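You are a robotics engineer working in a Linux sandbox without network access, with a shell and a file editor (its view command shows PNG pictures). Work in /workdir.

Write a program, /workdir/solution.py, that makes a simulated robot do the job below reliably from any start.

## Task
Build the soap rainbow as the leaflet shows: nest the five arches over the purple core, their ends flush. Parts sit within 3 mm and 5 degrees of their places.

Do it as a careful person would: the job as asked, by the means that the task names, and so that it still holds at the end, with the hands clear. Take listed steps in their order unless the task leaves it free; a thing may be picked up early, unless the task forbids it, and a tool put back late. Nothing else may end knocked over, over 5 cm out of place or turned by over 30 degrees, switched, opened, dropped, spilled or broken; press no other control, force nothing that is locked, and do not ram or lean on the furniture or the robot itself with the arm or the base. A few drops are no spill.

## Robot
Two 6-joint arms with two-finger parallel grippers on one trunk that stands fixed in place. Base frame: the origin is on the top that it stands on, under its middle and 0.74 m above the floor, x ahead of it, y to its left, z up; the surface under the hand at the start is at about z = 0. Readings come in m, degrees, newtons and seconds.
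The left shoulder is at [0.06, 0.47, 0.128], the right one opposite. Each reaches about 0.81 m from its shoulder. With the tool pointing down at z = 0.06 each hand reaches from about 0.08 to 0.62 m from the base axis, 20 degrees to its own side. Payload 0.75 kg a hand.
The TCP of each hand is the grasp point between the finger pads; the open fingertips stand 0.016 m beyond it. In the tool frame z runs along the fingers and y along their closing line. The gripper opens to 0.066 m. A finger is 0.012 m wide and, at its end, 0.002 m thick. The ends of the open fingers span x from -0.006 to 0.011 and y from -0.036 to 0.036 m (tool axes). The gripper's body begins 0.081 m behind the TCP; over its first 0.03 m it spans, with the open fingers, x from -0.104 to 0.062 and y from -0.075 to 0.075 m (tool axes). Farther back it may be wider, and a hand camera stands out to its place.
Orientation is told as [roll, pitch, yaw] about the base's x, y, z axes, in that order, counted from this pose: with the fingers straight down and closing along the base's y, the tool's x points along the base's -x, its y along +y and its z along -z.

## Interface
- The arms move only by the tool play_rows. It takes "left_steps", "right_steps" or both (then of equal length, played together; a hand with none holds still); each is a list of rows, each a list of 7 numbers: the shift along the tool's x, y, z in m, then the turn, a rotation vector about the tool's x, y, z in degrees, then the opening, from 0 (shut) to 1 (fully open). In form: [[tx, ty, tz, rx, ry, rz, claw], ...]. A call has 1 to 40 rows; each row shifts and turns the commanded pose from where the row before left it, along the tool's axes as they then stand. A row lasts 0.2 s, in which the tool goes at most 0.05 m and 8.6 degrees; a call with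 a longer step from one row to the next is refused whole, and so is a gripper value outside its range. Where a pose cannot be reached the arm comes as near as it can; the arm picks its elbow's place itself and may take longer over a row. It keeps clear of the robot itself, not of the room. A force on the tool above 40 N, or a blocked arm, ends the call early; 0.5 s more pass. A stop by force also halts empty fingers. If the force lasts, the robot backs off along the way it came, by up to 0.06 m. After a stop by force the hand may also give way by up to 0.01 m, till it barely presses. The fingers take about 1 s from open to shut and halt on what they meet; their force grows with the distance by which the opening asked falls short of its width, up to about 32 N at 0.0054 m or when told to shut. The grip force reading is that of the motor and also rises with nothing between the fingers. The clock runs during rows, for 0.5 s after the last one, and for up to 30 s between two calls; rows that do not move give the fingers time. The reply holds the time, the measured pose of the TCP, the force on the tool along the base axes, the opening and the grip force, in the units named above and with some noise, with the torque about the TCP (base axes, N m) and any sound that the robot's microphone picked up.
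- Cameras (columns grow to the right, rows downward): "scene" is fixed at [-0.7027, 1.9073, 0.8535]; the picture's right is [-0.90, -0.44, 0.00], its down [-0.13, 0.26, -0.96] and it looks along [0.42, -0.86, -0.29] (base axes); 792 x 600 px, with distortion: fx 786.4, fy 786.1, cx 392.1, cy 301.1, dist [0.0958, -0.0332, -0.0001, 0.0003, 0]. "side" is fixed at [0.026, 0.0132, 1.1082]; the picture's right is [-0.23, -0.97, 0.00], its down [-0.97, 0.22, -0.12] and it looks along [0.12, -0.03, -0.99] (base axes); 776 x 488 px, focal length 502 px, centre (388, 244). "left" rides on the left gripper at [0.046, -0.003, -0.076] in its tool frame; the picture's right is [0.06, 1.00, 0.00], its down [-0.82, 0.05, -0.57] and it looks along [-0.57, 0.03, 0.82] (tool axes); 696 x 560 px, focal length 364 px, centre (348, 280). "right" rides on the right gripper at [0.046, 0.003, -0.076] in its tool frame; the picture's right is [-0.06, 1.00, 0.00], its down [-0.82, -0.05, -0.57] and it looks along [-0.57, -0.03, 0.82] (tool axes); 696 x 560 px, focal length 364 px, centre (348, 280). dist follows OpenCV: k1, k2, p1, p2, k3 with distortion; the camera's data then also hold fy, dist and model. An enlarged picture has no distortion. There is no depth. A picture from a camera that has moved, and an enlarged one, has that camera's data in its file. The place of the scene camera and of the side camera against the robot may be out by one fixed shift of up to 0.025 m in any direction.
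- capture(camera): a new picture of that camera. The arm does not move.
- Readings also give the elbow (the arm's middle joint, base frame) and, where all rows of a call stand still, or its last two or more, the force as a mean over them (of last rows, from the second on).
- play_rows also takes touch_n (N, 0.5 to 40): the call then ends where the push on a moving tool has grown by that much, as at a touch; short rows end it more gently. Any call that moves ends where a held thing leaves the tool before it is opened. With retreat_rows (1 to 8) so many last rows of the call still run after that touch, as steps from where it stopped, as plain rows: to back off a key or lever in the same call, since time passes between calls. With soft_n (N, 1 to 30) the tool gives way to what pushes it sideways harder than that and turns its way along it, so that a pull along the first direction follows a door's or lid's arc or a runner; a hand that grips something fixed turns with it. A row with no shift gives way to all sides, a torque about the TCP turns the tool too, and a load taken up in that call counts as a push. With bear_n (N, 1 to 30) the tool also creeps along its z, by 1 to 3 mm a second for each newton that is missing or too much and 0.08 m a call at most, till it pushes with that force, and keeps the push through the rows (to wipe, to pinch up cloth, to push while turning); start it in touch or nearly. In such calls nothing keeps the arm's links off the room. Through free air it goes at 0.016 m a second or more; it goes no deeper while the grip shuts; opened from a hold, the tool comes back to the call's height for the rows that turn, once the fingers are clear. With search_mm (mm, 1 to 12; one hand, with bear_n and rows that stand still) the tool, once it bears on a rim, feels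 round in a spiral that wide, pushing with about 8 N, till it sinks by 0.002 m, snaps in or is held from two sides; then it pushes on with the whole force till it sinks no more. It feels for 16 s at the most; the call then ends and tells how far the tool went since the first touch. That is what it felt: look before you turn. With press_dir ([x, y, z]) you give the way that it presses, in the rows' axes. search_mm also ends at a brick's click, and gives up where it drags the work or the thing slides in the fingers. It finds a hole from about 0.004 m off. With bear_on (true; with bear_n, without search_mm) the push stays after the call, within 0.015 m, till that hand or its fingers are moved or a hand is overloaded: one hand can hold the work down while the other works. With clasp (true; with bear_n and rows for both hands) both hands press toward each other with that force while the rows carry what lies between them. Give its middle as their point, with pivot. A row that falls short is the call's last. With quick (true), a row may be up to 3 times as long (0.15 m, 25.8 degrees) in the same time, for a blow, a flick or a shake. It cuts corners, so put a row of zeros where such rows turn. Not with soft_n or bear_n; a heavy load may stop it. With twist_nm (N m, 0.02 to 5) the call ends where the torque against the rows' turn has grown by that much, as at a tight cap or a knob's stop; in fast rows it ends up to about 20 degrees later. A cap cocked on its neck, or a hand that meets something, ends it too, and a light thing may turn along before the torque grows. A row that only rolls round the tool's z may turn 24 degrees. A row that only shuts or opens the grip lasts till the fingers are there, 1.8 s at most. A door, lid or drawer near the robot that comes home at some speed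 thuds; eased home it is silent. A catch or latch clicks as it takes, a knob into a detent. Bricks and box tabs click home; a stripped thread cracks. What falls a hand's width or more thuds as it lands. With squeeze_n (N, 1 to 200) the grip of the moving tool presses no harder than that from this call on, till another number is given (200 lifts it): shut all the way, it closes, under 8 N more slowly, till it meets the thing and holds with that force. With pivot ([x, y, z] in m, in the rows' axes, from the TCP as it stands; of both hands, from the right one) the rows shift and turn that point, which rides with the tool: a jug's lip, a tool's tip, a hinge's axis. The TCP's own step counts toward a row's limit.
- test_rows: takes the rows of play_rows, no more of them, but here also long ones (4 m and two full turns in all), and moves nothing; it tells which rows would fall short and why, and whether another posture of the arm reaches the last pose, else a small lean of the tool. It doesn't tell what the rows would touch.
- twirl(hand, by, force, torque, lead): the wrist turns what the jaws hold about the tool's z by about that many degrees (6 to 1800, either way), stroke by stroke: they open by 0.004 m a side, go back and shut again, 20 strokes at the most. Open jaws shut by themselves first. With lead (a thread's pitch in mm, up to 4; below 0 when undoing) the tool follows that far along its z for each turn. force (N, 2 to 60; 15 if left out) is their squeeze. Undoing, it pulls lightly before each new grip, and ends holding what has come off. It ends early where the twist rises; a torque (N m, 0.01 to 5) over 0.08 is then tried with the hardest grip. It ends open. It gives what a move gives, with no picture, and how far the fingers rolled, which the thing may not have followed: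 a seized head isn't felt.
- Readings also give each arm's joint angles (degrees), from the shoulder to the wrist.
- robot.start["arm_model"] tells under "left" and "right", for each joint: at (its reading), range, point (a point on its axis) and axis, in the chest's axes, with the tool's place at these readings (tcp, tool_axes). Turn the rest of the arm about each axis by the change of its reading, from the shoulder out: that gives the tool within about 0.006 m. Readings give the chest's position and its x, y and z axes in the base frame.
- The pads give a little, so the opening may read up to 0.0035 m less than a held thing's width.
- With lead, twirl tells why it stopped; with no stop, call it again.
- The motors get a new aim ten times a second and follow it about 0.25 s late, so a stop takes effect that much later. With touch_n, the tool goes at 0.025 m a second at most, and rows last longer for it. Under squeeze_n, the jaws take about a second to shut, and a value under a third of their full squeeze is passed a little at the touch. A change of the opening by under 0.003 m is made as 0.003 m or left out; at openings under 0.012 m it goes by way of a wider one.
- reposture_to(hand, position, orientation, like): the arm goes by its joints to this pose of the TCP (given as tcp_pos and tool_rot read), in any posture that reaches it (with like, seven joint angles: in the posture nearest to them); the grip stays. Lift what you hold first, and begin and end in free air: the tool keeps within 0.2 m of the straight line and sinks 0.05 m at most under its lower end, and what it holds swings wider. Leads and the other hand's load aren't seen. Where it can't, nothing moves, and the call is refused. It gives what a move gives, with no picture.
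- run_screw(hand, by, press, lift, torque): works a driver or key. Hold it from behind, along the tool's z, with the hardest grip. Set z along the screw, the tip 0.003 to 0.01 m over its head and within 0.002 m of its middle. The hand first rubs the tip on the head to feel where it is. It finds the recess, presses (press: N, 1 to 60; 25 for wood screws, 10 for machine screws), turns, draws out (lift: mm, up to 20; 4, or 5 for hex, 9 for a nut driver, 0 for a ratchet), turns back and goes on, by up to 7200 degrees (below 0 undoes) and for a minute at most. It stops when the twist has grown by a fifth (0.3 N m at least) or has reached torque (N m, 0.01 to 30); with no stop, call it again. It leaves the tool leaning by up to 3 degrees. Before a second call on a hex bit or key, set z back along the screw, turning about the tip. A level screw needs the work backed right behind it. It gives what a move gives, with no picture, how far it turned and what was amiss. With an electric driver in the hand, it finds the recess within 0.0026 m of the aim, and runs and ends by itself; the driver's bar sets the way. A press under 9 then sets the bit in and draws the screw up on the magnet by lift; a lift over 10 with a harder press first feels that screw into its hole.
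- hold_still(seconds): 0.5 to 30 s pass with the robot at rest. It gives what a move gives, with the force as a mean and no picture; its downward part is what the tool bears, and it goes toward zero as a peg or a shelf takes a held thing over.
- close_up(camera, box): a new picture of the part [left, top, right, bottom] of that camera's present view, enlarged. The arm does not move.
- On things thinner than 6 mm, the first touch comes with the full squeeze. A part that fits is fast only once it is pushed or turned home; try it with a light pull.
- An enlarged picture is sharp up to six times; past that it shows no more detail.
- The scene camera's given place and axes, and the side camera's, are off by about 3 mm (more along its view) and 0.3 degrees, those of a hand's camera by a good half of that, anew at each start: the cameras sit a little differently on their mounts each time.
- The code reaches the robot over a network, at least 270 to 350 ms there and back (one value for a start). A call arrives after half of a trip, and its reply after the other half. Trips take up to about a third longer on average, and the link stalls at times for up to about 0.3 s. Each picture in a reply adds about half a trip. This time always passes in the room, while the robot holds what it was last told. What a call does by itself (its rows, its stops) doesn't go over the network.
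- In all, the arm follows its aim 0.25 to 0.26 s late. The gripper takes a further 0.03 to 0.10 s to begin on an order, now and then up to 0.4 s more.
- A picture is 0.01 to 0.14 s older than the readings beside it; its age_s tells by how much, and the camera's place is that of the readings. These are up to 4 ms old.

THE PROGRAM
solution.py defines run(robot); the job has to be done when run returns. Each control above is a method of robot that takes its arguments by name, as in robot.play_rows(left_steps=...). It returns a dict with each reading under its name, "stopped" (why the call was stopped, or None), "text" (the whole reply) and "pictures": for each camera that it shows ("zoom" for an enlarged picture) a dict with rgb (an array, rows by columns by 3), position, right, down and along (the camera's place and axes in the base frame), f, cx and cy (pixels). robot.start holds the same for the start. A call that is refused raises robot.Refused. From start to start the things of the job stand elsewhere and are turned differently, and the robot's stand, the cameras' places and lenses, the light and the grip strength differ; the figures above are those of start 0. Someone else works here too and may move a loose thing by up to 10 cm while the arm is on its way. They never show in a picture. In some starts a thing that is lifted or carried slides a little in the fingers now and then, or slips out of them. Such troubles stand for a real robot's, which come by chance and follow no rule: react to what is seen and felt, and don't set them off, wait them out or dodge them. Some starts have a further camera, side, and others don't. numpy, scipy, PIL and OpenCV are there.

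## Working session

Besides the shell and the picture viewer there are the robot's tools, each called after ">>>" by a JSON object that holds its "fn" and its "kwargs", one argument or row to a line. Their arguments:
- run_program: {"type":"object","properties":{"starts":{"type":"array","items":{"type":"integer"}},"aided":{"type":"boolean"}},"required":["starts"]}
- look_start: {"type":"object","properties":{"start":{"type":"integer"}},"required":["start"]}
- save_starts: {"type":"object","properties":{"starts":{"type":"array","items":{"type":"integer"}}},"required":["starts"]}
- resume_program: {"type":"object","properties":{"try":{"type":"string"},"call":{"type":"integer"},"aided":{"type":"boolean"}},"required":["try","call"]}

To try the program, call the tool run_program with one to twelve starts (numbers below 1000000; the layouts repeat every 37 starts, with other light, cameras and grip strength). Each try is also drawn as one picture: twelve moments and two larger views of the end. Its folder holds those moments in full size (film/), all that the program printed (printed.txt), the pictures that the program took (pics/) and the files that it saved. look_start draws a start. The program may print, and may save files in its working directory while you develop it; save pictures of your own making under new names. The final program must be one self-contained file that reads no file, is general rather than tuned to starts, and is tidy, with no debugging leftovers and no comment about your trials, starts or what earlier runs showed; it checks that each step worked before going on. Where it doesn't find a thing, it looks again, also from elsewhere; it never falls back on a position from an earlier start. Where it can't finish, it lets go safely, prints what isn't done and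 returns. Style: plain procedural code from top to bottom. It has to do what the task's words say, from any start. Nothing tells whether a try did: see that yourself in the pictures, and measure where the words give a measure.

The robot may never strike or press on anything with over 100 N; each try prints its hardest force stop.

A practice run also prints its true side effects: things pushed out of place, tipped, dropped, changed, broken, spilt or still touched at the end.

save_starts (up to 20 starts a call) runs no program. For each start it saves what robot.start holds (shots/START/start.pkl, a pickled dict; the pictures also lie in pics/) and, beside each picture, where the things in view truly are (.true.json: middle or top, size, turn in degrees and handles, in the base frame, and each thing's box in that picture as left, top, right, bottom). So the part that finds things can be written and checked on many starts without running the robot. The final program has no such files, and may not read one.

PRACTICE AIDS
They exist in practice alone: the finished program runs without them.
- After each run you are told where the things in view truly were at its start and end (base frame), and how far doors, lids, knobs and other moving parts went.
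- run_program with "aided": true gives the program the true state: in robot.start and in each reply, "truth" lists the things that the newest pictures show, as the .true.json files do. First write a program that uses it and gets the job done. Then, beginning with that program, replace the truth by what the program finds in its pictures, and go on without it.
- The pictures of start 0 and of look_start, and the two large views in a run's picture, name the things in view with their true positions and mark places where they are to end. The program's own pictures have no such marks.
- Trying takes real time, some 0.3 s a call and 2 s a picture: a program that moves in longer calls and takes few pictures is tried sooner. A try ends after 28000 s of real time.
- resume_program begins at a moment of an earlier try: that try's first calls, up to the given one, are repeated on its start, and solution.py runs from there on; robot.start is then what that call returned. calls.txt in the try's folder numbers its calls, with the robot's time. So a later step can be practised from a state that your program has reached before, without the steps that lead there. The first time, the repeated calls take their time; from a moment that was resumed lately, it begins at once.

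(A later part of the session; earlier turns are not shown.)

```bash
cd /workdir && ls && wc -l src/*.py dev/*.py && cat src/p0_head.py src/p1_move.py
```

```text
__pycache__
dev
final.py
mk.sh
pics
runs
shots
solution.py
src
src_v1
start0
v
   144 src/p0_head.py
   148 src/p1_move.py
   260 src/p2_see.py
   186 src/p3_plan.py
   327 src/p4_job.py
    12 dev/an1.py
     1 dev/arches.py
    86 dev/ba.py
    42 dev/base.py
    27 dev/col.py
   134 dev/core.py
    64 dev/dims.py
    27 dev/e1.py
    19 dev/e2.py
    30 dev/e3.py
    21 dev/e4.py
    20 dev/e5.py
    28 dev/e6.py
    13 dev/e7.py
    22 dev/exp_reach.py
    21 dev/fing.py
    37 dev/fing2.py
    36 dev/fing3.py
    25 dev/h2.py
    18 dev/kin.py
    18 dev/off.py
    38 dev/plan_all.py
    15 dev/settle.py
    12 dev/sheet.py
    19 dev/t1.py
    27 dev/t2.py
    32 dev/t3.py
    29 dev/t4.py
    10 dev/vis0.py
    46 dev/wrap.py
  1994 total
"""Build the soap rainbow: nest five arches over the purple core of the mould.

The right hand does the work and its camera does all the measuring. A pose is a pair
(axes, place) in the base frame. An arch's frame, like the mould's, lies at the middle of
its curve: x across its width, y along its length, z towards its crown.
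"""
from itertools import product

import cv2
import numpy as np
from scipy.spatial.transform import Rotation

# The parts (m), from the core outwards, and their colours (hue from, hue to, least saturation).
RADIUS = {"purple": 0.011, "blue": 0.018, "green": 0.025, "yellow": 0.032, "orange": 0.039, "red": 0.046}
HUES = {"purple": (255, 310, 0.2), "blue": (190, 250, 0.15), "green": (80, 160, 0.3),
        "yellow": (41, 65, 0.65), "orange": (15, 33, 0.74), "red": (-15, 13, 0.55)}
LAYERS = list(RADIUS)
HALF_LENGTH = 0.02235
LEG = 0.008
WALL = 0.0065
CORE_HEIGHT = 0.028
RIM = -0.0037
BLOCK = np.array([[0.07, 0.046, RIM], [-0.07, 0.046, RIM], [-0.07, -0.046, RIM], [0.07, -0.046, RIM]])
POCKET = np.array([[0.047, 0.023, RIM], [-0.047, 0.023, RIM], [-0.047, -0.023, RIM], [0.047, -0.023, RIM]])
CLAMPS = BLOCK * [1.23, 1.26, 0] + [0, 0, 0.014 - CORE_HEIGHT]
TABLE_RGB = np.array([125.0, 97.0, 68.0])

# The robot.
DOWN = np.diag([-1.0, 1.0, -1.0])
SHOULDERS = {"left": np.array([0.06, 0.47, 0.128]), "right": np.array([0.06, -0.47, 0.128])}
LINK = 0.303
WRIST = 0.2
JOINTS = [0, 1, 3, 4, 5, 6]
DEAD_BAND = np.radians([0.38, 0.7, -0.65, 0.5, 0.55, 0.6])
FULL_OPENING = 0.066
FINGER = np.array([[0.0126, 0.0101, -0.005], [0.0086, 0, 0.016], [-0.0017, 0, 0.016], [-0.0061, 0, -0.01]])
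TIP = np.array([0.0035, 0, 0.016])
SQUEEZE = 20
BITE = 0.007
SURVEY = [(-0.27, 0), (-0.17, 0), (-0.1, 6), (-0.05, 15), (0.0, 25), (-0.38, 0), (-0.44, -8)]
SAG_LIMIT = np.array([0.015, 0.015, 0.018, 4, 4, 4])
TRAVEL_HEIGHT = 0.14

# The height map of the table, and what it costs to come within a margin of anything on it.
CELL, CELLS, MAP_CORNER = 0.0025, 480, np.array([-0.3, -0.8])
MARGIN_COSTS = [(0.012, 4), (0.008, 10), (0.004, 40), (0.001, np.inf)]


# ---------------------------------------------------------------- geometry

def unit(vectors):
    return vectors / (np.linalg.norm(vectors, axis=-1, keepdims=True) + 1e-12)


def turn(x, y, z):
    """Rotation matrix of a rotation vector in degrees."""
    return Rotation.from_rotvec([x, y, z], degrees=True).as_matrix()


def degrees_of(matrix):
    """Rotation vector, in degrees, of a rotation matrix."""
    return Rotation.from_matrix(matrix).as_rotvec(degrees=True)


def placed(pose, points):
    return points @ pose[0].T + pose[1]


def compose(first, second):
    return first[0] @ second[0], placed(first, second[1])


def inverse(pose):
    return pose[0].T, -pose[1] @ pose[0]


def shifted(pose, shift):
    return pose[0], pose[1] + shift


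def gap(pose, goal):
    """How far a pose is off its goal, along (m) and about (degrees) the goal's axes."""
    axes, place = compose(inverse(goal), pose)
    return place, degrees_of(axes)


def facing(pose, direction):
    """The pose of a two-ended part, counted so that its x points with the direction."""
    return pose if pose[0][:, 0] @ direction >= 0 else (pose[0] @ turn(0, 0, 180), pose[1])


def upright(pose, height):
    """The same place and heading, standing level at the height."""
    return turn(0, 0, np.degrees(np.arctan2(-pose[0][0, 1], pose[0][1, 1]))), np.r_[pose[1][:2], height]


def levelled(pose):
    """A pose that is nearly square to the table, made exactly so."""
    axes, place = pose
    up = max([*axes.T, *-axes.T], key=lambda axis: axis[2])
    return (turn(*np.degrees(np.cross(up, [0, 0, 1]))) @ axes if up[2] > 0.98 else axes), place


def backed(pose, distance):
    return shifted(pose, -distance * pose[0][:, 2])


def leaning(lean_x, lean_y, yaw):
    """Tool axes: fingers down, turned by yaw, then leant about the base's x and y."""
    return turn(lean_x, lean_y, 0) @ turn(0, 0, yaw) @ DOWN


def lean_of(hand, pose):
    """The inverse of leaning, with the yaw that the wrist's roll can take; and that roll."""
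    along = pose[0][:, 2]
    lean = unit(np.cross([0, 0, -1], along)) * np.degrees(np.arccos(np.clip(-along[2], -1, 1)))
    yaw = degrees_of(turn(*-lean) @ pose[0] @ DOWN)[2]
    wrist = pose[1] - WRIST * along - SHOULDERS[hand]
    heading = np.degrees(np.arctan2(wrist[1], wrist[0]))
    roll = (yaw - heading + 180) % 360 - 180
    return np.array([lean[0], lean[1], heading + roll]), roll


def arch_corners(name):
    """Points along the two outer rims of an arch."""
    angle = np.linspace(0, np.pi, 37)
    across = RADIUS[name] * np.r_[1, np.cos(angle), -1]
    up = np.r_[-LEG, RADIUS[name] * np.sin(angle), -LEG]
    return np.vstack([np.c_[across, np.full(len(up), end), up] for end in (-HALF_LENGTH, HALF_LENGTH)])


def arch_pieces(name):
    """An arch cut into convex pieces, each given by its eight corners."""
    outer = arch_corners(name).reshape(2, -1, 3)[:, np.r_[0, 1:38:3, 38]]
    inner = outer * [1 - WALL / RADIUS[name], 1, 1]
    inner[:, 1:-1, 2] *= 1 - WALL / RADIUS[name]
    rims = np.vstack([outer, inner])
    return np.vstack([rims[:, :-1], rims[:, 1:]]).swapaxes(0, 1)


def grounded(name, pose):
    """An arch that is at or near the table's height, set exactly on it."""
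    lowest = placed(levelled(pose), arch_corners(name))[:, 2].min()
    return shifted(levelled(pose), [0, 0, -lowest if lowest < 0.011 else 0])

# ---------------------------------------------------------------- moving

def read_pose(reply, hand):
    axes = Rotation.from_euler("xyz", reply[hand + "_tool_rot"], degrees=True).as_matrix() @ DOWN
    return axes, np.array(reply[hand + "_tcp_pos"], float)


def camera_pose(picture):
    axes = Rotation.from_matrix(np.array([picture["right"], picture["down"], picture["along"]]).T)
    return axes.as_matrix(), np.array(picture["position"], float)


def new_arm(robot, hand):
    """What is known of an arm. 'aim' is its commanded pose and 'sag' how far it rests off that;
    'skew' turns its readings into the true orientation; 'mount' is its camera in the tool frame."""
    pose = read_pose(robot.start, hand)
    return {"robot": robot, "hand": hand, "reply": robot.start, "aim": pose, "claw": 1.0,
            "sag": np.zeros(6), "skew": np.eye(3), "gain": np.ones(3), "mount_error": np.zeros(3),
            "mount": compose(inverse(pose), camera_pose(robot.start["pictures"][hand]))}


def tool_pose(arm):
    axes, place = read_pose(arm["reply"], arm["hand"])
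    return arm["skew"] @ axes, place


def opening(arm):
    return arm["reply"][arm["hand"] + "_opening"]


def rows_through(arm, aims):
    rows = []
    for before, after in zip([arm["aim"]] + aims, aims):
        rows.append(np.r_[(*gap(after, before), arm["claw"])].tolist())
    return {arm["hand"] + "_steps": rows}


def play(arm, aims, **options):
    """Send the hand through commanded poses. False if it was stopped on the way."""
    for first in range(0, len(aims), 40):
        part = aims[first:first + 40]
        arm["reply"] = arm["robot"].play_rows(**rows_through(arm, part), **options)
        arm["aim"] = part[-1]
        reached = read_pose(arm["reply"], arm["hand"])
        shift, twist = gap(reached, arm["aim"])
        if arm["reply"]["stopped"] or np.linalg.norm(shift) > 0.03 or np.linalg.norm(twist) > 8:
            print("move cut short:", arm["reply"]["stopped"] or "out of reach")
            arm["aim"] = reached
            return False
    return True


def aim_for(arm, pose):
    """The pose to command so that the tool comes to rest at the given one."""
    return turn(*-arm["sag"][3:]) @ arm["skew"].T @ pose[0], pose[1] - arm["sag"][:3]


def way_between(hand, start, end, step, swing=6):
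    """Poses along the straight line, rolling the way round that the wrist allows."""
    lean_from, lean_to = lean_of(hand, start)[0], lean_of(hand, end)[0]
    count = 1 + int(max(np.linalg.norm(end[1] - start[1]) / step, np.linalg.norm(lean_to - lean_from) / swing))
    return [(leaning(*(lean_from + share * (lean_to - lean_from))), start[1] + share * (end[1] - start[1]))
            for share in np.arange(1, count + 1) / count]


def wrist_room(hand, pose):
    """How far (m) a commanded pose is inside the arm's bounds: the wrist neither too near, too far,
    across the trunk nor overbent, and the elbow not out to the side, where a wall may be."""
    mirror = [1, 1 if hand == "right" else -1, 1]
    wrist = (backed(pose, WRIST)[1] - SHOULDERS[hand]) * mirror
    out, span = np.linalg.norm(wrist[:2]), np.linalg.norm(wrist)
    rise = np.arctan2(wrist[2], out) + np.arccos(min(span / (2 * LINK), 1))
    elbow = LINK * np.r_[np.cos(rise) * wrist[:2] / out, np.sin(rise)]
    bend = np.arccos(unit(wrist - elbow) @ (pose[0][:, 2] * mirror))
    return min(out - 0.165, 0.582 - span, wrist[0] + 0.005 - 0.245 * wrist[1],
               (np.radians(128) - bend) * WRIST, elbow[1] + 0.06)


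def eased(hand, pose):
    """A pose on the way, leant just so far that it comes within the arm's bounds."""
    middle = SHOULDERS[hand] + [0.25, 0.25 if hand == "right" else -0.25, 0]
    poses = [pose]
    while wrist_room(hand, pose) < 0.003 and len(poses) < 50 and pose[0][2, 2] < -0.6:
        towards = unit((middle - backed(pose, WRIST)[1]) * [1, 1, 0])
        pose = turn(*np.cross([0, 0, 1], towards)) @ pose[0], pose[1]
        poses.append(pose)
    return max(poses, key=lambda pose: wrist_room(hand, pose))


def glide(arm, poses, step=0.025):
    hand, aims = arm["hand"], [arm["aim"]]
    for pose in poses:
        for aim in way_between(hand, aims[-1], aim_for(arm, pose), step):
            aims += way_between(hand, aims[-1], eased(hand, aim), 0.04, 7)
    return play(arm, aims[1:] + aims[-1:])


def travel(arm, pose, height=TRAVEL_HEIGHT):
    """Up to the height, across, and down to the pose."""
    axes, place = tool_pose(arm)
    rise = [(axes, np.r_[place[:2], height])] if place[2] < height - 0.015 else []
    above = [(pose[0], np.r_[pose[1][:2], height])] if pose[1][2] < height else []
    return glide(arm, rise + above + [pose])


def friction_band(arm):
    """The tool's shift and turn when every joint is led across its friction."""
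    model = arm["robot"].start["arm_model"][arm["hand"]]
    angles = arm["reply"][arm["hand"] + "_joint angles"]
    link, joints = (np.eye(3), np.zeros(3)), []
    for i in JOINTS:
        axis, point = unit(np.array(model["axis"][i], float)), np.array(model["point"][i], float)
        joints.append((link[0] @ axis, placed(link, point)))
        swing = turn(*axis * (angles[i] - model["at"][i]))
        link = compose(link, (swing, point - swing @ point))
    tcp = placed(link, np.array(model["tcp"], float))
    return DEAD_BAND @ np.array([np.r_[np.cross(axis, tcp - point), np.degrees(axis)] for axis, point in joints])


def shake_to(arm, pose, strongest=1.5):
    """Go to a near pose and rock the joints, less and less, so that friction lets them reach it."""
    aim, band = aim_for(arm, pose), friction_band(arm)
    aims = way_between(arm["hand"], arm["aim"], aim, 0.005, 3)
    for i, size in enumerate(np.linspace(strongest, 0.5, 12)):
        rock = (-1) ** i * size * band
        aims += [(turn(*rock[3:]) @ aim[0], aim[1] + rock[:3])] * 2
    return play(arm, aims + [aim] * 2)


def settle(arm, pose, within):
    """Bring the tool to a near pose in free air, learning how it sags there."""
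    for _ in range(3):
        if not shake_to(arm, pose):
            return False
        axes, place = tool_pose(arm)
        error = np.r_[place - pose[1], degrees_of(axes @ pose[0].T)]
        close = np.linalg.norm(error[:3]) < within
        arm["sag"] = np.clip(arm["sag"] + error * (0.5 if close else 0.9), -SAG_LIMIT, SAG_LIMIT)
        if close:
            break
    return True


def set_claw(arm, claw):
    arm["claw"] = claw
    return play(arm, [arm["aim"]] * 7, squeeze_n=SQUEEZE)
```

```bash
cd /workdir && cat src/p2_see.py
```

```text
# ---------------------------------------------------------------- seeing

def look(arm):
    """A picture of the hand camera, with where it and the tool truly were."""
    picture = arm["robot"].capture(camera=arm["hand"])["pictures"][arm["hand"]]
    axes, place = compose(camera_pose(picture), inverse(arm["mount"]))
    tool = arm["skew"] @ axes, place
    rgb = cv2.GaussianBlur(np.asarray(picture["rgb"], np.float32), (0, 0), 0.7) * np.float32(arm["gain"])
    view = {"rgb": rgb, "hsv": cv2.cvtColor(rgb, cv2.COLOR_RGB2HSV), "tool": tool, "opening": opening(arm),
            "camera": compose(tool, shifted(arm["mount"], arm["mount_error"])),
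            "f": picture["f"], "centre": np.array([picture["cx"], picture["cy"]]) - 0.5}
    view["border"] = np.pad(np.zeros(np.subtract(rgb.shape[:2], 4), np.uint8), 2, constant_values=1)
    view["fingers"] = view["border"].copy()
    for side in (-1, 1):
        outer, top, bottom, inner = project(view, tool, finger_corners(view, side))
        paint(view["fingers"], [top, bottom, top + 900 * unit(outer - top), bottom + 900 * unit(inner - bottom)], 5)
    return view


def project(view, pose, points):
    """The pixels of points that are given in the frame of a pose."""
    local = placed(compose(inverse(view["camera"]), pose), points)
    return view["centre"] + view["f"] * local[..., :2] / np.maximum(local[..., 2:], 1e-3)


def on_level(view, pixels, height):
    """Where the rays of pixels meet a level plane."""
    axes, place = view["camera"]
    rays = np.insert((pixels - view["centre"]) / view["f"], 2, 1, axis=-1) @ axes.T
    return place + rays * (place[2] - height) / np.maximum(-rays[..., 2:], 0.05)


def paint(image, pixels, margin, value=1):
    hull = cv2.convexHull(np.clip(np.round(pixels), -3000, 3000).astype(np.int32))
    cv2.fillPoly(image, [hull], value)
    cv2.polylines(image, [hull], True, value, 2 * margin + 1)
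    return image


def sample(image, pixels):
    grid = pixels.reshape(len(pixels), -1, 2).astype(np.float32)
    values = cv2.remap(image, grid, None, cv2.INTER_LINEAR, borderMode=cv2.BORDER_REPLICATE)
    return values.reshape(pixels.shape[:-1] + image.shape[2:])


def chroma(rgb):
    return (rgb + 5) / (rgb + 5).sum(axis=-1, keepdims=True)


def outlines(mask, least_area):
    mask = cv2.morphologyEx(mask.astype(np.uint8), cv2.MORPH_OPEN, np.ones((3, 3)))
    mask = cv2.morphologyEx(mask, cv2.MORPH_CLOSE, np.ones((7, 7)))
    contours = cv2.findContours(mask, cv2.RETR_EXTERNAL, cv2.CHAIN_APPROX_NONE)[0]
    return [contour[:, 0] for contour in contours if cv2.contourArea(contour) > least_area]


def colour_patches(view, name):
    low, high, least = HUES[name]
    hue, saturation, value = cv2.split(view["hsv"])
    return outlines(((hue - low) % 360 < high - low) & (saturation > least) & (saturation * value > 12), 80)


def paper_sheets(view):
    """Outlines of the leaflets: large, white, and ahead of the work."""
    hue, saturation, value = cv2.split(view["hsv"])
    ahead = on_level(view, np.indices(hue.shape).T[..., ::-1].swapaxes(0, 1), 0)[..., 0] > 0.33
    scale = view["f"] / view["camera"][1][2]
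    return outlines((saturation < 0.31) & (value > 100) & ahead, 0.003 * scale ** 2)


def loose_patches(view, name):
    """The patches of a colour that are not printed on a leaflet."""
    leaflets = np.zeros_like(view["border"])
    for sheet in paper_sheets(view):
        paint(leaflets, sheet, 0)
    return [patch for patch in colour_patches(view, name) if sample(leaflets, patch).mean() < 0.8]


def finger_corners(view, side):
    return (FINGER + [0, view["opening"] / 2, 0]) * [1, side, 1]


def adjust(view, pose, prior, spread, points, normals, found, scale):
    """Move a pose so that its points fall on the lines found for them in the picture.

    spread is the doubt in the prior pose: about (degrees) and along (m) its own axes.
    Returns the pose and the points' misses in pixels."""
    stiffness = 1 / np.r_[np.radians(spread[:3]), spread[3:]] ** 2
    to_camera = view["camera"][0].T @ prior[0]
    for _ in range(4):
        local = placed(compose(inverse(view["camera"]), pose), points)
        misses = ((found - project(view, pose, points)) * normals).sum(axis=1)
        slope = np.c_[normals, -(normals * local[:, :2]).sum(axis=1) / local[:, 2]]
        slope = slope * view["f"] / local[:, 2:] @ to_camera
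        rates = np.c_[np.cross(points @ pose[0].T @ prior[0], slope), slope]
        weighted = rates.T / (4 * (scale ** 2 + misses ** 2))
        shift, twist = gap(pose, prior)
        step = np.linalg.solve(weighted @ rates + np.diag(stiffness),
                               weighted @ misses - stiffness * np.r_[np.radians(twist), shift])
        pose = turn(*np.degrees(prior[0] @ step[:3])) @ pose[0], pose[1] + prior[0] @ step[3:]
    return pose, misses


def find_edges(view, pixels, normals, reach, colour):
    """Along each normal, the place where the colour ends (None: where the dark fingers end)."""
    steps = np.arange(-reach - 1, reach + 1.1, 0.5)
    lines = pixels[:, None] + normals[:, None] * steps[:, None]
    sideways = (normals[:, ::-1] * [1, -1])[:, None]
    rgb = np.mean([sample(view["rgb"], lines + k * sideways) for k in range(-2, 3)], axis=0)
    change, brightness = rgb[:, 2:] - rgb[:, :-2], rgb[:, 1:-1].sum(axis=2)
    contrast = np.linalg.norm(change, axis=2)
    if colour is None:
        score = change.sum(axis=2) / (brightness + 200)
    else:
        unlike = np.linalg.norm(chroma(rgb) - colour, axis=2)
        score = 3 * (unlike[:, 2:] - unlike[:, :-2]) + contrast / (brightness + 60)
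    near = np.abs(np.arange(score.shape[1]) - score.argmax(axis=1)[:, None]) <= 2
    best = np.clip((contrast * near).argmax(axis=1), 1, score.shape[1] - 2)
    before, peak, after = (contrast[np.arange(len(best)), best + k] for k in (-1, 0, 1))
    fraction = np.clip(0.5 * (before - after) / np.minimum(before - 2 * peak + after, -1e-9), -1, 1)
    return pixels + normals * (steps[best + 1] + 0.5 * fraction)[:, None]


def fit_edges(view, pose, prior, spread, edges_at, colour, hidden, reach):
    """Fit a body by its edges, searching ever less far. edges_at(pose) gives their two ends.
    Returns the pose and the share of the visible edge that was found in its place."""
    while True:
        starts, ends = edges_at(pose)
        runs = project(view, pose, ends) - project(view, pose, starts)
        lengths = np.minimum(np.linalg.norm(runs, axis=1), 900)
        marks = np.arange(0.5, lengths.sum(), 3)
        edge = np.searchsorted(np.cumsum(lengths), marks)
        points = ends[edge] + (starts - ends)[edge] * ((np.cumsum(lengths)[edge] - marks) / lengths[edge])[:, None]
        pixels, normals = project(view, pose, points), unit(runs)[edge, ::-1] * [1, -1]
        shown = sum(sample(hidden, pixels + k * reach * normals) for k in (-1, 0, 1)) == 0
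        if shown.sum() < 12:
            return pose, 0.0
        found = find_edges(view, pixels[shown], normals[shown], reach, colour)
        pose, misses = adjust(view, pose, prior, spread, points[shown], normals[shown], found, reach / 5)
        if reach <= 2.5:
            return pose, np.mean(np.abs(misses) < 0.8)
        reach = max(2.5, reach * 0.68)


def fit_patch(view, name, patch, prior, spread, hidden):
    """Rough pose of an arch from the extent of its colour patch, and the mean miss in m."""
    angle = np.arange(48) * np.pi / 24
    compass = np.c_[np.cos(angle), np.sin(angle)]
    farthest = patch[(patch @ compass.T).argmax(axis=0)]
    pose, corners = prior, arch_corners(name)
    shown = sample(hidden, farthest + 2 * compass) == 0
    if shown.sum() < 8:
        return pose, 1.0
    for scale in (12, 5, 2):
        points = corners[(project(view, pose, corners) @ compass.T).argmax(axis=0)]
        pose, misses = adjust(view, pose, prior, spread, points[shown], compass[shown],
                              (farthest + 0.5 * compass)[shown], scale)
    pixel = np.linalg.norm(pose[1] - view["camera"][1]) / view["f"]
    return pose, np.abs(misses).mean() * pixel + 0.006 * (1 - shown.mean())


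def fit_arch(view, name, pose, prior, spread, hidden, reach=14):
    """Exact pose of an arch from its silhouette."""
    corners = arch_corners(name)

    def silhouette(pose):
        hull = cv2.convexHull(project(view, pose, corners).astype(np.float32), returnPoints=False)[:, 0]
        starts, ends = corners[hull], corners[np.roll(hull, -1)]
        solid = np.abs(starts - ends)[:, 0] < RADIUS[name]
        return starts[solid], ends[solid]

    colour = np.median(chroma(sample(view["rgb"], project(view, pose, corners * [0.8, 0.6, 0.9]))), axis=0)
    return fit_edges(view, pose, prior, spread, silhouette, colour, hidden, reach)


def fit_mould(view, prior, spread, hidden, reach):
    """Exact pose of the mould from the edges of its top: the outer ones and the pocket's ends."""
    def top_edges(pose):
        eye = placed(inverse(pose), view["camera"][1])
        middles = (BLOCK + np.roll(BLOCK, 1, axis=0)) * [0.5, 0.5, 0]
        sharp = ((eye - middles) * unit(middles)).sum(axis=1) < 0.005
        return (np.vstack([BLOCK[sharp], POCKET[[1, 3]]]),
                np.vstack([np.roll(BLOCK, 1, axis=0)[sharp], POCKET[[2, 0]]]))

    wood = project(view, prior, np.array([[x, y, RIM] for x in np.linspace(-0.06, 0.06, 13) for y in (-0.035, 0.035)]))
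    wood = wood[sample(hidden, wood) == 0]
    if len(wood) < 3:
        return prior, 0.0
    colour = np.median(chroma(sample(view["rgb"], wood)), axis=0)
    return fit_edges(view, prior, prior, spread, top_edges, colour, hidden, reach)


def sightings(view, name, height):
    """Where the picture may show that arch standing: (doubt, pose), the surest first."""
    patches = sorted(loose_patches(view, name), key=cv2.contourArea)[-6:]
    # A highlight may cut an arch's colour in two, so pairs of patches are tried as well.
    patches += [np.vstack([one, other]) for i, one in enumerate(patches) for other in patches[:i]]
    spread = [2, 2, 40, 0.03, 0.03, 0.005]
    found = []
    for patch in patches:
        extent = on_level(view, patch, height + RADIUS[name] / 2)
        if not RADIUS[name] < np.ptp(extent, axis=0).max() < 0.055 + 2.5 * RADIUS[name]:
            continue
        place = np.r_[(extent.min(axis=0) + extent.max(axis=0))[:2] / 2, height]
        pose, miss = min((fit_patch(view, name, patch, (turn(0, 0, yaw), place), spread, view["fingers"])
                          for yaw in (0, 45, 90, 135)), key=lambda fit: fit[1])
        if miss < 0.012:
            pose, match = fit_arch(view, name, pose, upright(pose, height), spread, view["fingers"], 8)
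            found.append((miss + 0.006 * (1 - match) + 0.1 * abs(pose[1][2] - height), pose))
    return sorted(found, key=lambda sighting: sighting[0])


def overlap(view, name, pose, patches):
    """How well an arch at a pose covers its colour patches, and nothing else: 0 to 1."""
    seen, drawn = np.zeros((2, *view["border"].shape), np.uint8)
    cv2.fillPoly(seen, patches, 1)
    for piece in project(view, pose, arch_pieces(name)):
        paint(drawn, piece, 0)
    shown = view["fingers"] == 0
    return np.count_nonzero(seen & drawn & shown) / (1 + np.count_nonzero((seen | drawn) & shown))


def any_pose(views, name, place):
    """The pose of an arch that lies near the place in any way at all, from several views; or None."""
    seen = []
    for view in views:
        patches = [patch for patch in loose_patches(view, name)
                   if np.linalg.norm(on_level(view, patch.mean(axis=0), place[2]) - place) < 0.13]
        if patches:
            largest = max(patches, key=cv2.contourArea)
            size = 2 * RADIUS[name] * view["f"] / np.linalg.norm(view["camera"][1] - place)
            seen.append((view, [patch for patch in patches
                                if np.linalg.norm(patch.mean(axis=0) - largest.mean(axis=0)) < 0.7 * size]))
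    guesses, wide, narrow = [], [25] * 3 + [0.03] * 3, [1] * 3 + [0.002] * 3
    for view, patches in seen:
        outline, fits = np.vstack(patches), []
        middle = on_level(view, (outline.min(axis=0) + outline.max(axis=0)) / 2, place[2])
        for (roll, pitch), yaw in product([(0, 0), (0, 55), (0, 115), (0, 180), (45, 0), (90, 0), (135, 0)], range(0, 360, 45)):
            axes = turn(0, 0, yaw) @ turn(roll, pitch, 0)
            start = axes, middle - axes[:, 2] * (RADIUS[name] - LEG) / 2
            fits.append(fit_patch(view, name, outline, start, wide, view["fingers"])[0])
        fits.sort(key=lambda pose: -overlap(view, name, pose, patches))
        guesses += [fit_arch(view, name, pose, pose, wide, view["fingers"], 8)[0] for pose in fits[:8]]
    scores = [sorted(overlap(view, name, fit_patch(view, name, np.vstack(patches), pose, narrow, view["fingers"])[0], patches)
                     for view, patches in seen) for pose in guesses]
    best = max(range(len(guesses)), key=lambda i: sum(scores[i]), default=None)
    return guesses[best] if len(seen) > 1 and scores[best][-2] > 0.55 else None


def calibrate_mount(arm, view):
    """Correct the camera's place on the hand by where it sees the open fingers."""
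    one, other = finger_corners(view, 1)[::-1], finger_corners(view, -1)
    edges = np.vstack([one[:-1], other[:-1]]), np.vstack([one[1:], other[1:]])
    pose, match = fit_edges(view, view["tool"], view["tool"], [0.1] * 3 + [0.003] * 3,
                            lambda pose: edges, None, view["border"], 20)
    if match > 0.75:
        arm["mount_error"] = arm["mount_error"] - gap(pose, view["tool"])[0]
    return match > 0.75
```

```bash
cd /workdir && cat src/p3_plan.py
```

```text
# ---------------------------------------------------------------- planning

def hand_points(claw):
    """Points on the fingers and on the underside of the gripper's body, in the tool frame."""
    fingers = [[x, side * (claw * FULL_OPENING / 2 + out), TIP[2] - back]
               for back in np.linspace(0, 0.08, 9) for side in (-1, 1) for out in (0, 0.002 + back / 2)
               for x in (-0.002 - back / 6, 0.009 + back / 5)]
    body = [[x, y, -0.081] for x in np.linspace(-0.104, 0.062, 10) for y in np.linspace(-0.075, 0.075, 9)]
    return np.array(fingers + body)


def cells_of(points):
    return tuple(np.clip((points[:, :2] - MAP_CORNER) / CELL, 0, CELLS - 1).astype(int).T)


def height_maps(world, but=None):
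    """For each margin, the heights that keep a point so far from all on the table but one arch."""
    ahead = MAP_CORNER[0] + CELL * np.arange(CELLS)[:, None]
    heights = np.float32(np.maximum(2 * (ahead - world["leaflet"]), 0))
    pieces = [placed(world["mould"], part) for part in (CLAMPS, BLOCK)]
    for name, pose in {**world["arches"], world["top"]: world["mould"]}.items():
        if name != but:
            pieces += list(placed(pose, arch_pieces(name)))
    for piece in sorted(pieces, key=lambda piece: piece[:, 2].max()):
        paint(heights, np.transpose(cells_of(piece)[::-1]), 0, piece[:, 2].max())
    maps = []
    for margin, _ in MARGIN_COSTS:
        disc = cv2.getStructuringElement(cv2.MORPH_ELLIPSE, (2 * round(margin / CELL) + 1,) * 2)
        maps.append(cv2.dilate(heights + (heights > 0) * np.float32(margin / 2), disc) + margin / 2)
    return maps


def crowding(maps, points):
    """The cost of having these points close to, or in, the table and what stands on it."""
    cells = cells_of(points)
    return sum(cost for heights, (_, cost) in zip(maps, MARGIN_COSTS) if np.any(points[:, 2] < heights[cells]))


def stands_free(maps, name, pose):
    """The cost of standing an arch at a pose on the table, by how near its neighbours are."""
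    points = placed(pose, np.vstack([arch_corners(name)[::3] * [1, share, 1] for share in (1, 0.3)]))
    return crowding(maps, points * [1, 1, 0] + [0, 0, 0.01])


def pose_cost(arm, maps, pose, hand):
    """The cost of working at a pose with the hand's points; infinite where that cannot be."""
    if pose[0][2, 2] > -0.62:
        return np.inf
    aim = aim_for(arm, pose)
    if min(wrist_room(arm["hand"], backed(aim, distance)) for distance in (0, 0.02)) < 0.01:
        return np.inf
    if abs(lean_of(arm["hand"], aim)[1]) > 160:
        return np.inf
    return crowding(maps, placed(pose, hand))


def robot_agrees(arm, poses):
    """Ask the robot itself whether it can get to the poses, one after the other, from above."""
    hand, aims = arm["hand"], [arm["aim"]]
    for pose in [(poses[0][0], np.r_[poses[0][1][:2], TRAVEL_HEIGHT])] + poses:
        aims += [eased(hand, aim) for aim in way_between(hand, aims[-1], aim_for(arm, pose), 0.1, 30)]
    return "every row is in reach" in arm["robot"].test_rows(**rows_through(arm, aims[1:]))["text"]


def first_possible(arm, choices):
    """The cheapest choice whose poses the arm can reach, or None."""
    choices = sorted((choice for choice in choices if choice["cost"] < np.inf), key=lambda choice: choice["cost"])
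    return next((choice for choice in choices[:80] if robot_agrees(arm, choice["poses"])), None)


def end_grip(name, flip, pitch, roll):
    """A finger on each end of the crown. Square, it can nest the arch; pitched, move it;
    rolled, the soap would squirt out, so it can only twist the arch round on the table."""
    use = "nest" if roll == 0 and abs(pitch) <= 7 else "move" if abs(roll) <= 8 else "twist"
    axes = turn(0, 0, flip) @ turn(0, pitch, 0) @ turn(roll, 0, 0) @ DOWN
    beyond = BITE + 0.004 * (use == "move") - WALL / 2 + HALF_LENGTH * abs(np.sin(np.radians(roll)))
    return {"pose": (axes, [0, 0, RADIUS[name] - WALL / 2] + axes @ ([0, 0, beyond] - TIP)), "use": use,
            "cost": {"nest": 0, "move": 25, "twist": 60}[use] + 0.7 * abs(pitch) + 1.5 * abs(roll),
            "claws": (1.0, 0.85), "rest": np.eye(3)}


def side_grip(name, leg, flip, angle):
    """The fingers across a small arch (leg 0) or on one leg of a large one, coming at an angle from
    the crown towards an end. 'rest' is the best way in which the arch can then be put down."""
    axes = turn(-angle, 0, 0) @ turn(0, 0, 90 + flip) @ DOWN
    from_crown = abs(angle) <= 45
    tip = np.array([leg * (RADIUS[name] - WALL / 2), 0.008 * np.sin(np.radians(angle)),
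                    np.interp(abs(angle), [0, 45, 90, 180], [-0.005, -0.0015, -0.003, 0.003])])
    around = np.eye(3)
    if leg and from_crown:
        around, tip[1:] = turn(0, -13 * leg, 0), [0.013 * np.sign(angle), -0.005]
    tipped = 0 if from_crown else 90 * np.sign(angle) if abs(angle) <= 135 else 180
    return {"pose": (around @ axes, around @ (tip - axes @ TIP)), "use": "move",
            "cost": 30 + 70 * abs(leg) + 0.7 * abs(angle) + 1.5 * abs(tipped),
            "claws": (0.4,) if leg else (min(1.0, (2 * RADIUS[name] + 0.018) / FULL_OPENING),), "rest": turn(tipped, 0, 0)}


def grips_on(name):
    """All the grips on an arch with which it can also be put down; the cheapest first."""
    grips = [end_grip(name, *angles) for angles in product((0, 180), range(-42, 43, 7), range(-32, 33, 4))]
    legs = (0,) if 2 * RADIUS[name] < FULL_OPENING - 0.012 else (-1, 1)
    grips += [side_grip(name, leg, flip, angle) for leg, flip, angle in product(legs, (0, 180), range(-165, 181, 15))
              if leg == 0 or abs(angle) >= 45]
    hands = {claw: hand_points(claw) for grip in grips for claw in grip["claws"][-1:]}
    return sorted((grip for grip in grips if 0.001 < placed(
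        compose(grounded(name, (grip["rest"], np.zeros(3))), grip["pose"]), hands[grip["claws"][-1]])[:, 2].min()),
        key=lambda grip: grip["cost"])


def twist_of(arch, pose):
    """The tool's and the arch's poses while the wrist rolls till the fingers' closing line is level."""
    lean = -pose[0][:, 2] @ arch[0]
    swing = (np.degrees(np.arctan2(lean[1], lean[0])) + 90) % 180 - 90
    return [((pose[0] @ turn(0, 0, -angle), pose[1]), (turn(0, 0, angle) @ arch[0], arch[1]))
            for angle in np.linspace(0, swing, 5)[1:]]


def choose_grip(arm, world, name):
    """The best grip on an arch as it lies, with the 'claw' to come with; or None."""
    maps, arch, choices = height_maps(world, name), world["arches"][name], []
    yaw_now = lean_of(arm["hand"], tool_pose(arm))[0][2]
    grips = grips_on(name)
    hands = {claw: hand_points(claw) for claw in {claw for grip in grips for claw in grip["claws"]}}
    for grip in grips:
        pose = compose(arch, grip["pose"])
        for claw in grip["claws"]:
            cost = grip["cost"] + 6 * (claw < grip["claws"][0]) + pose_cost(arm, maps, pose, hands[claw])
            if cost < np.inf:
                twist = twist_of(arch, pose) if grip["use"] == "twist" else []
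                cost += max((pose_cost(arm, maps, tool, hands[0.85]) + stands_free(maps, name, turned)
                             for tool, turned in twist), default=0)
                cost += abs(lean_of(arm["hand"], pose)[0][2] - yaw_now) / 60
                choices.append({**grip, "cost": cost, "claw": claw, "poses": [pose] + [tool for tool, _ in twist]})
    return first_possible(arm, choices)


def choose_spot(arm, world, name, grip, held):
    """A free 'spot' on the table for the held arch, where it can be gripped again in a better way."""
    maps, choices, hand = height_maps(world, name), [], hand_points(grip["claw"])
    rest = grounded(name, (grip["rest"], np.zeros(3)))
    better = [other for other in grips_on(name) if compose(rest, other["pose"])[0][2, 2] < -0.62][:2]
    better = [(other["pose"], hand_points(other["claws"][0])) for other in better]
    axes, place = tool_pose(arm)
    beside = world["mould"][1][1] + np.arange(-0.34, 0.17, 0.02)
    for x, y, yaw in product(np.arange(0.16, 0.37, 0.02), beside, range(0, 360, 30)):
        spot = turn(0, 0, yaw) @ rest[0], rest[1] + [x, y, 0]
        pose = compose(spot, inverse(held))
        cost = 3 * stands_free(maps, name, spot)
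        if cost < 100:
            cost += pose_cost(arm, maps, pose, hand)
        if cost < 100:
            # The arch will not come to stand exactly there, so the next grip needs room all round.
            cost += min(max(pose_cost(arm, maps, shifted(compose(spot, other), off), points)
                            for off in ([-0.01, 0, 0], [0, 0.012, 0], [0, -0.012, 0])) for other, points in better)
            cost += 30 * np.linalg.norm(pose[1] - place) + np.linalg.norm(degrees_of(pose[0] @ axes.T)) / 45
            choices.append({"cost": cost, "poses": [pose], "spot": spot})
    return first_possible(arm, choices)


def choose_viewpoints(arm, world, place):
    """Three poses from which the camera sees a place from well apart."""
    maps, hand = height_maps(world), hand_points(1.0)
    poses = [backed((leaning(*angles), place), 0.12) for angles in product(*[range(-40, 41, 10)] * 2, range(-90, 270, 45))]
    poses = [pose for pose in poses if pose_cost(arm, maps, pose, hand) == 0 and pose[0][2, 2] < -0.75]
    rays = [unit(place - placed(pose, arm["mount"][1])) for pose in poses]
    yaws = [lean_of(arm["hand"], pose)[0][2] for pose in poses]
    yaw, taken, chosen = lean_of(arm["hand"], tool_pose(arm))[0][2], [], []
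    for _ in range(3):
        choice = first_possible(arm, [
            {"cost": ray[2] + abs(turned - yaw) / 900 + 2 * max([ray @ other for other in taken] + [0.7]),
             "poses": [pose], "ray": ray} for pose, ray, turned in zip(poses, rays, yaws)])
        if choice is not None:
            taken.append(choice["ray"])
            chosen += choice["poses"]
    return chosen


def clear_height(arm, world, name, held, goal):
    """The height of the TCP at which the hand and its arch pass over everything on the way to a goal."""
    heights = height_maps(world, name)[0]
    load = np.vstack([hand_points(0.7), placed(held, arch_corners(name))])
    way = [tool_pose(arm)] + way_between(arm["hand"], tool_pose(arm), goal, 0.01)
    points = np.vstack([placed((axes, place * [1, 1, 0]), load) for axes, place in way])
    return (heights[cells_of(points)] - points[:, 2]).max() + 0.014
```

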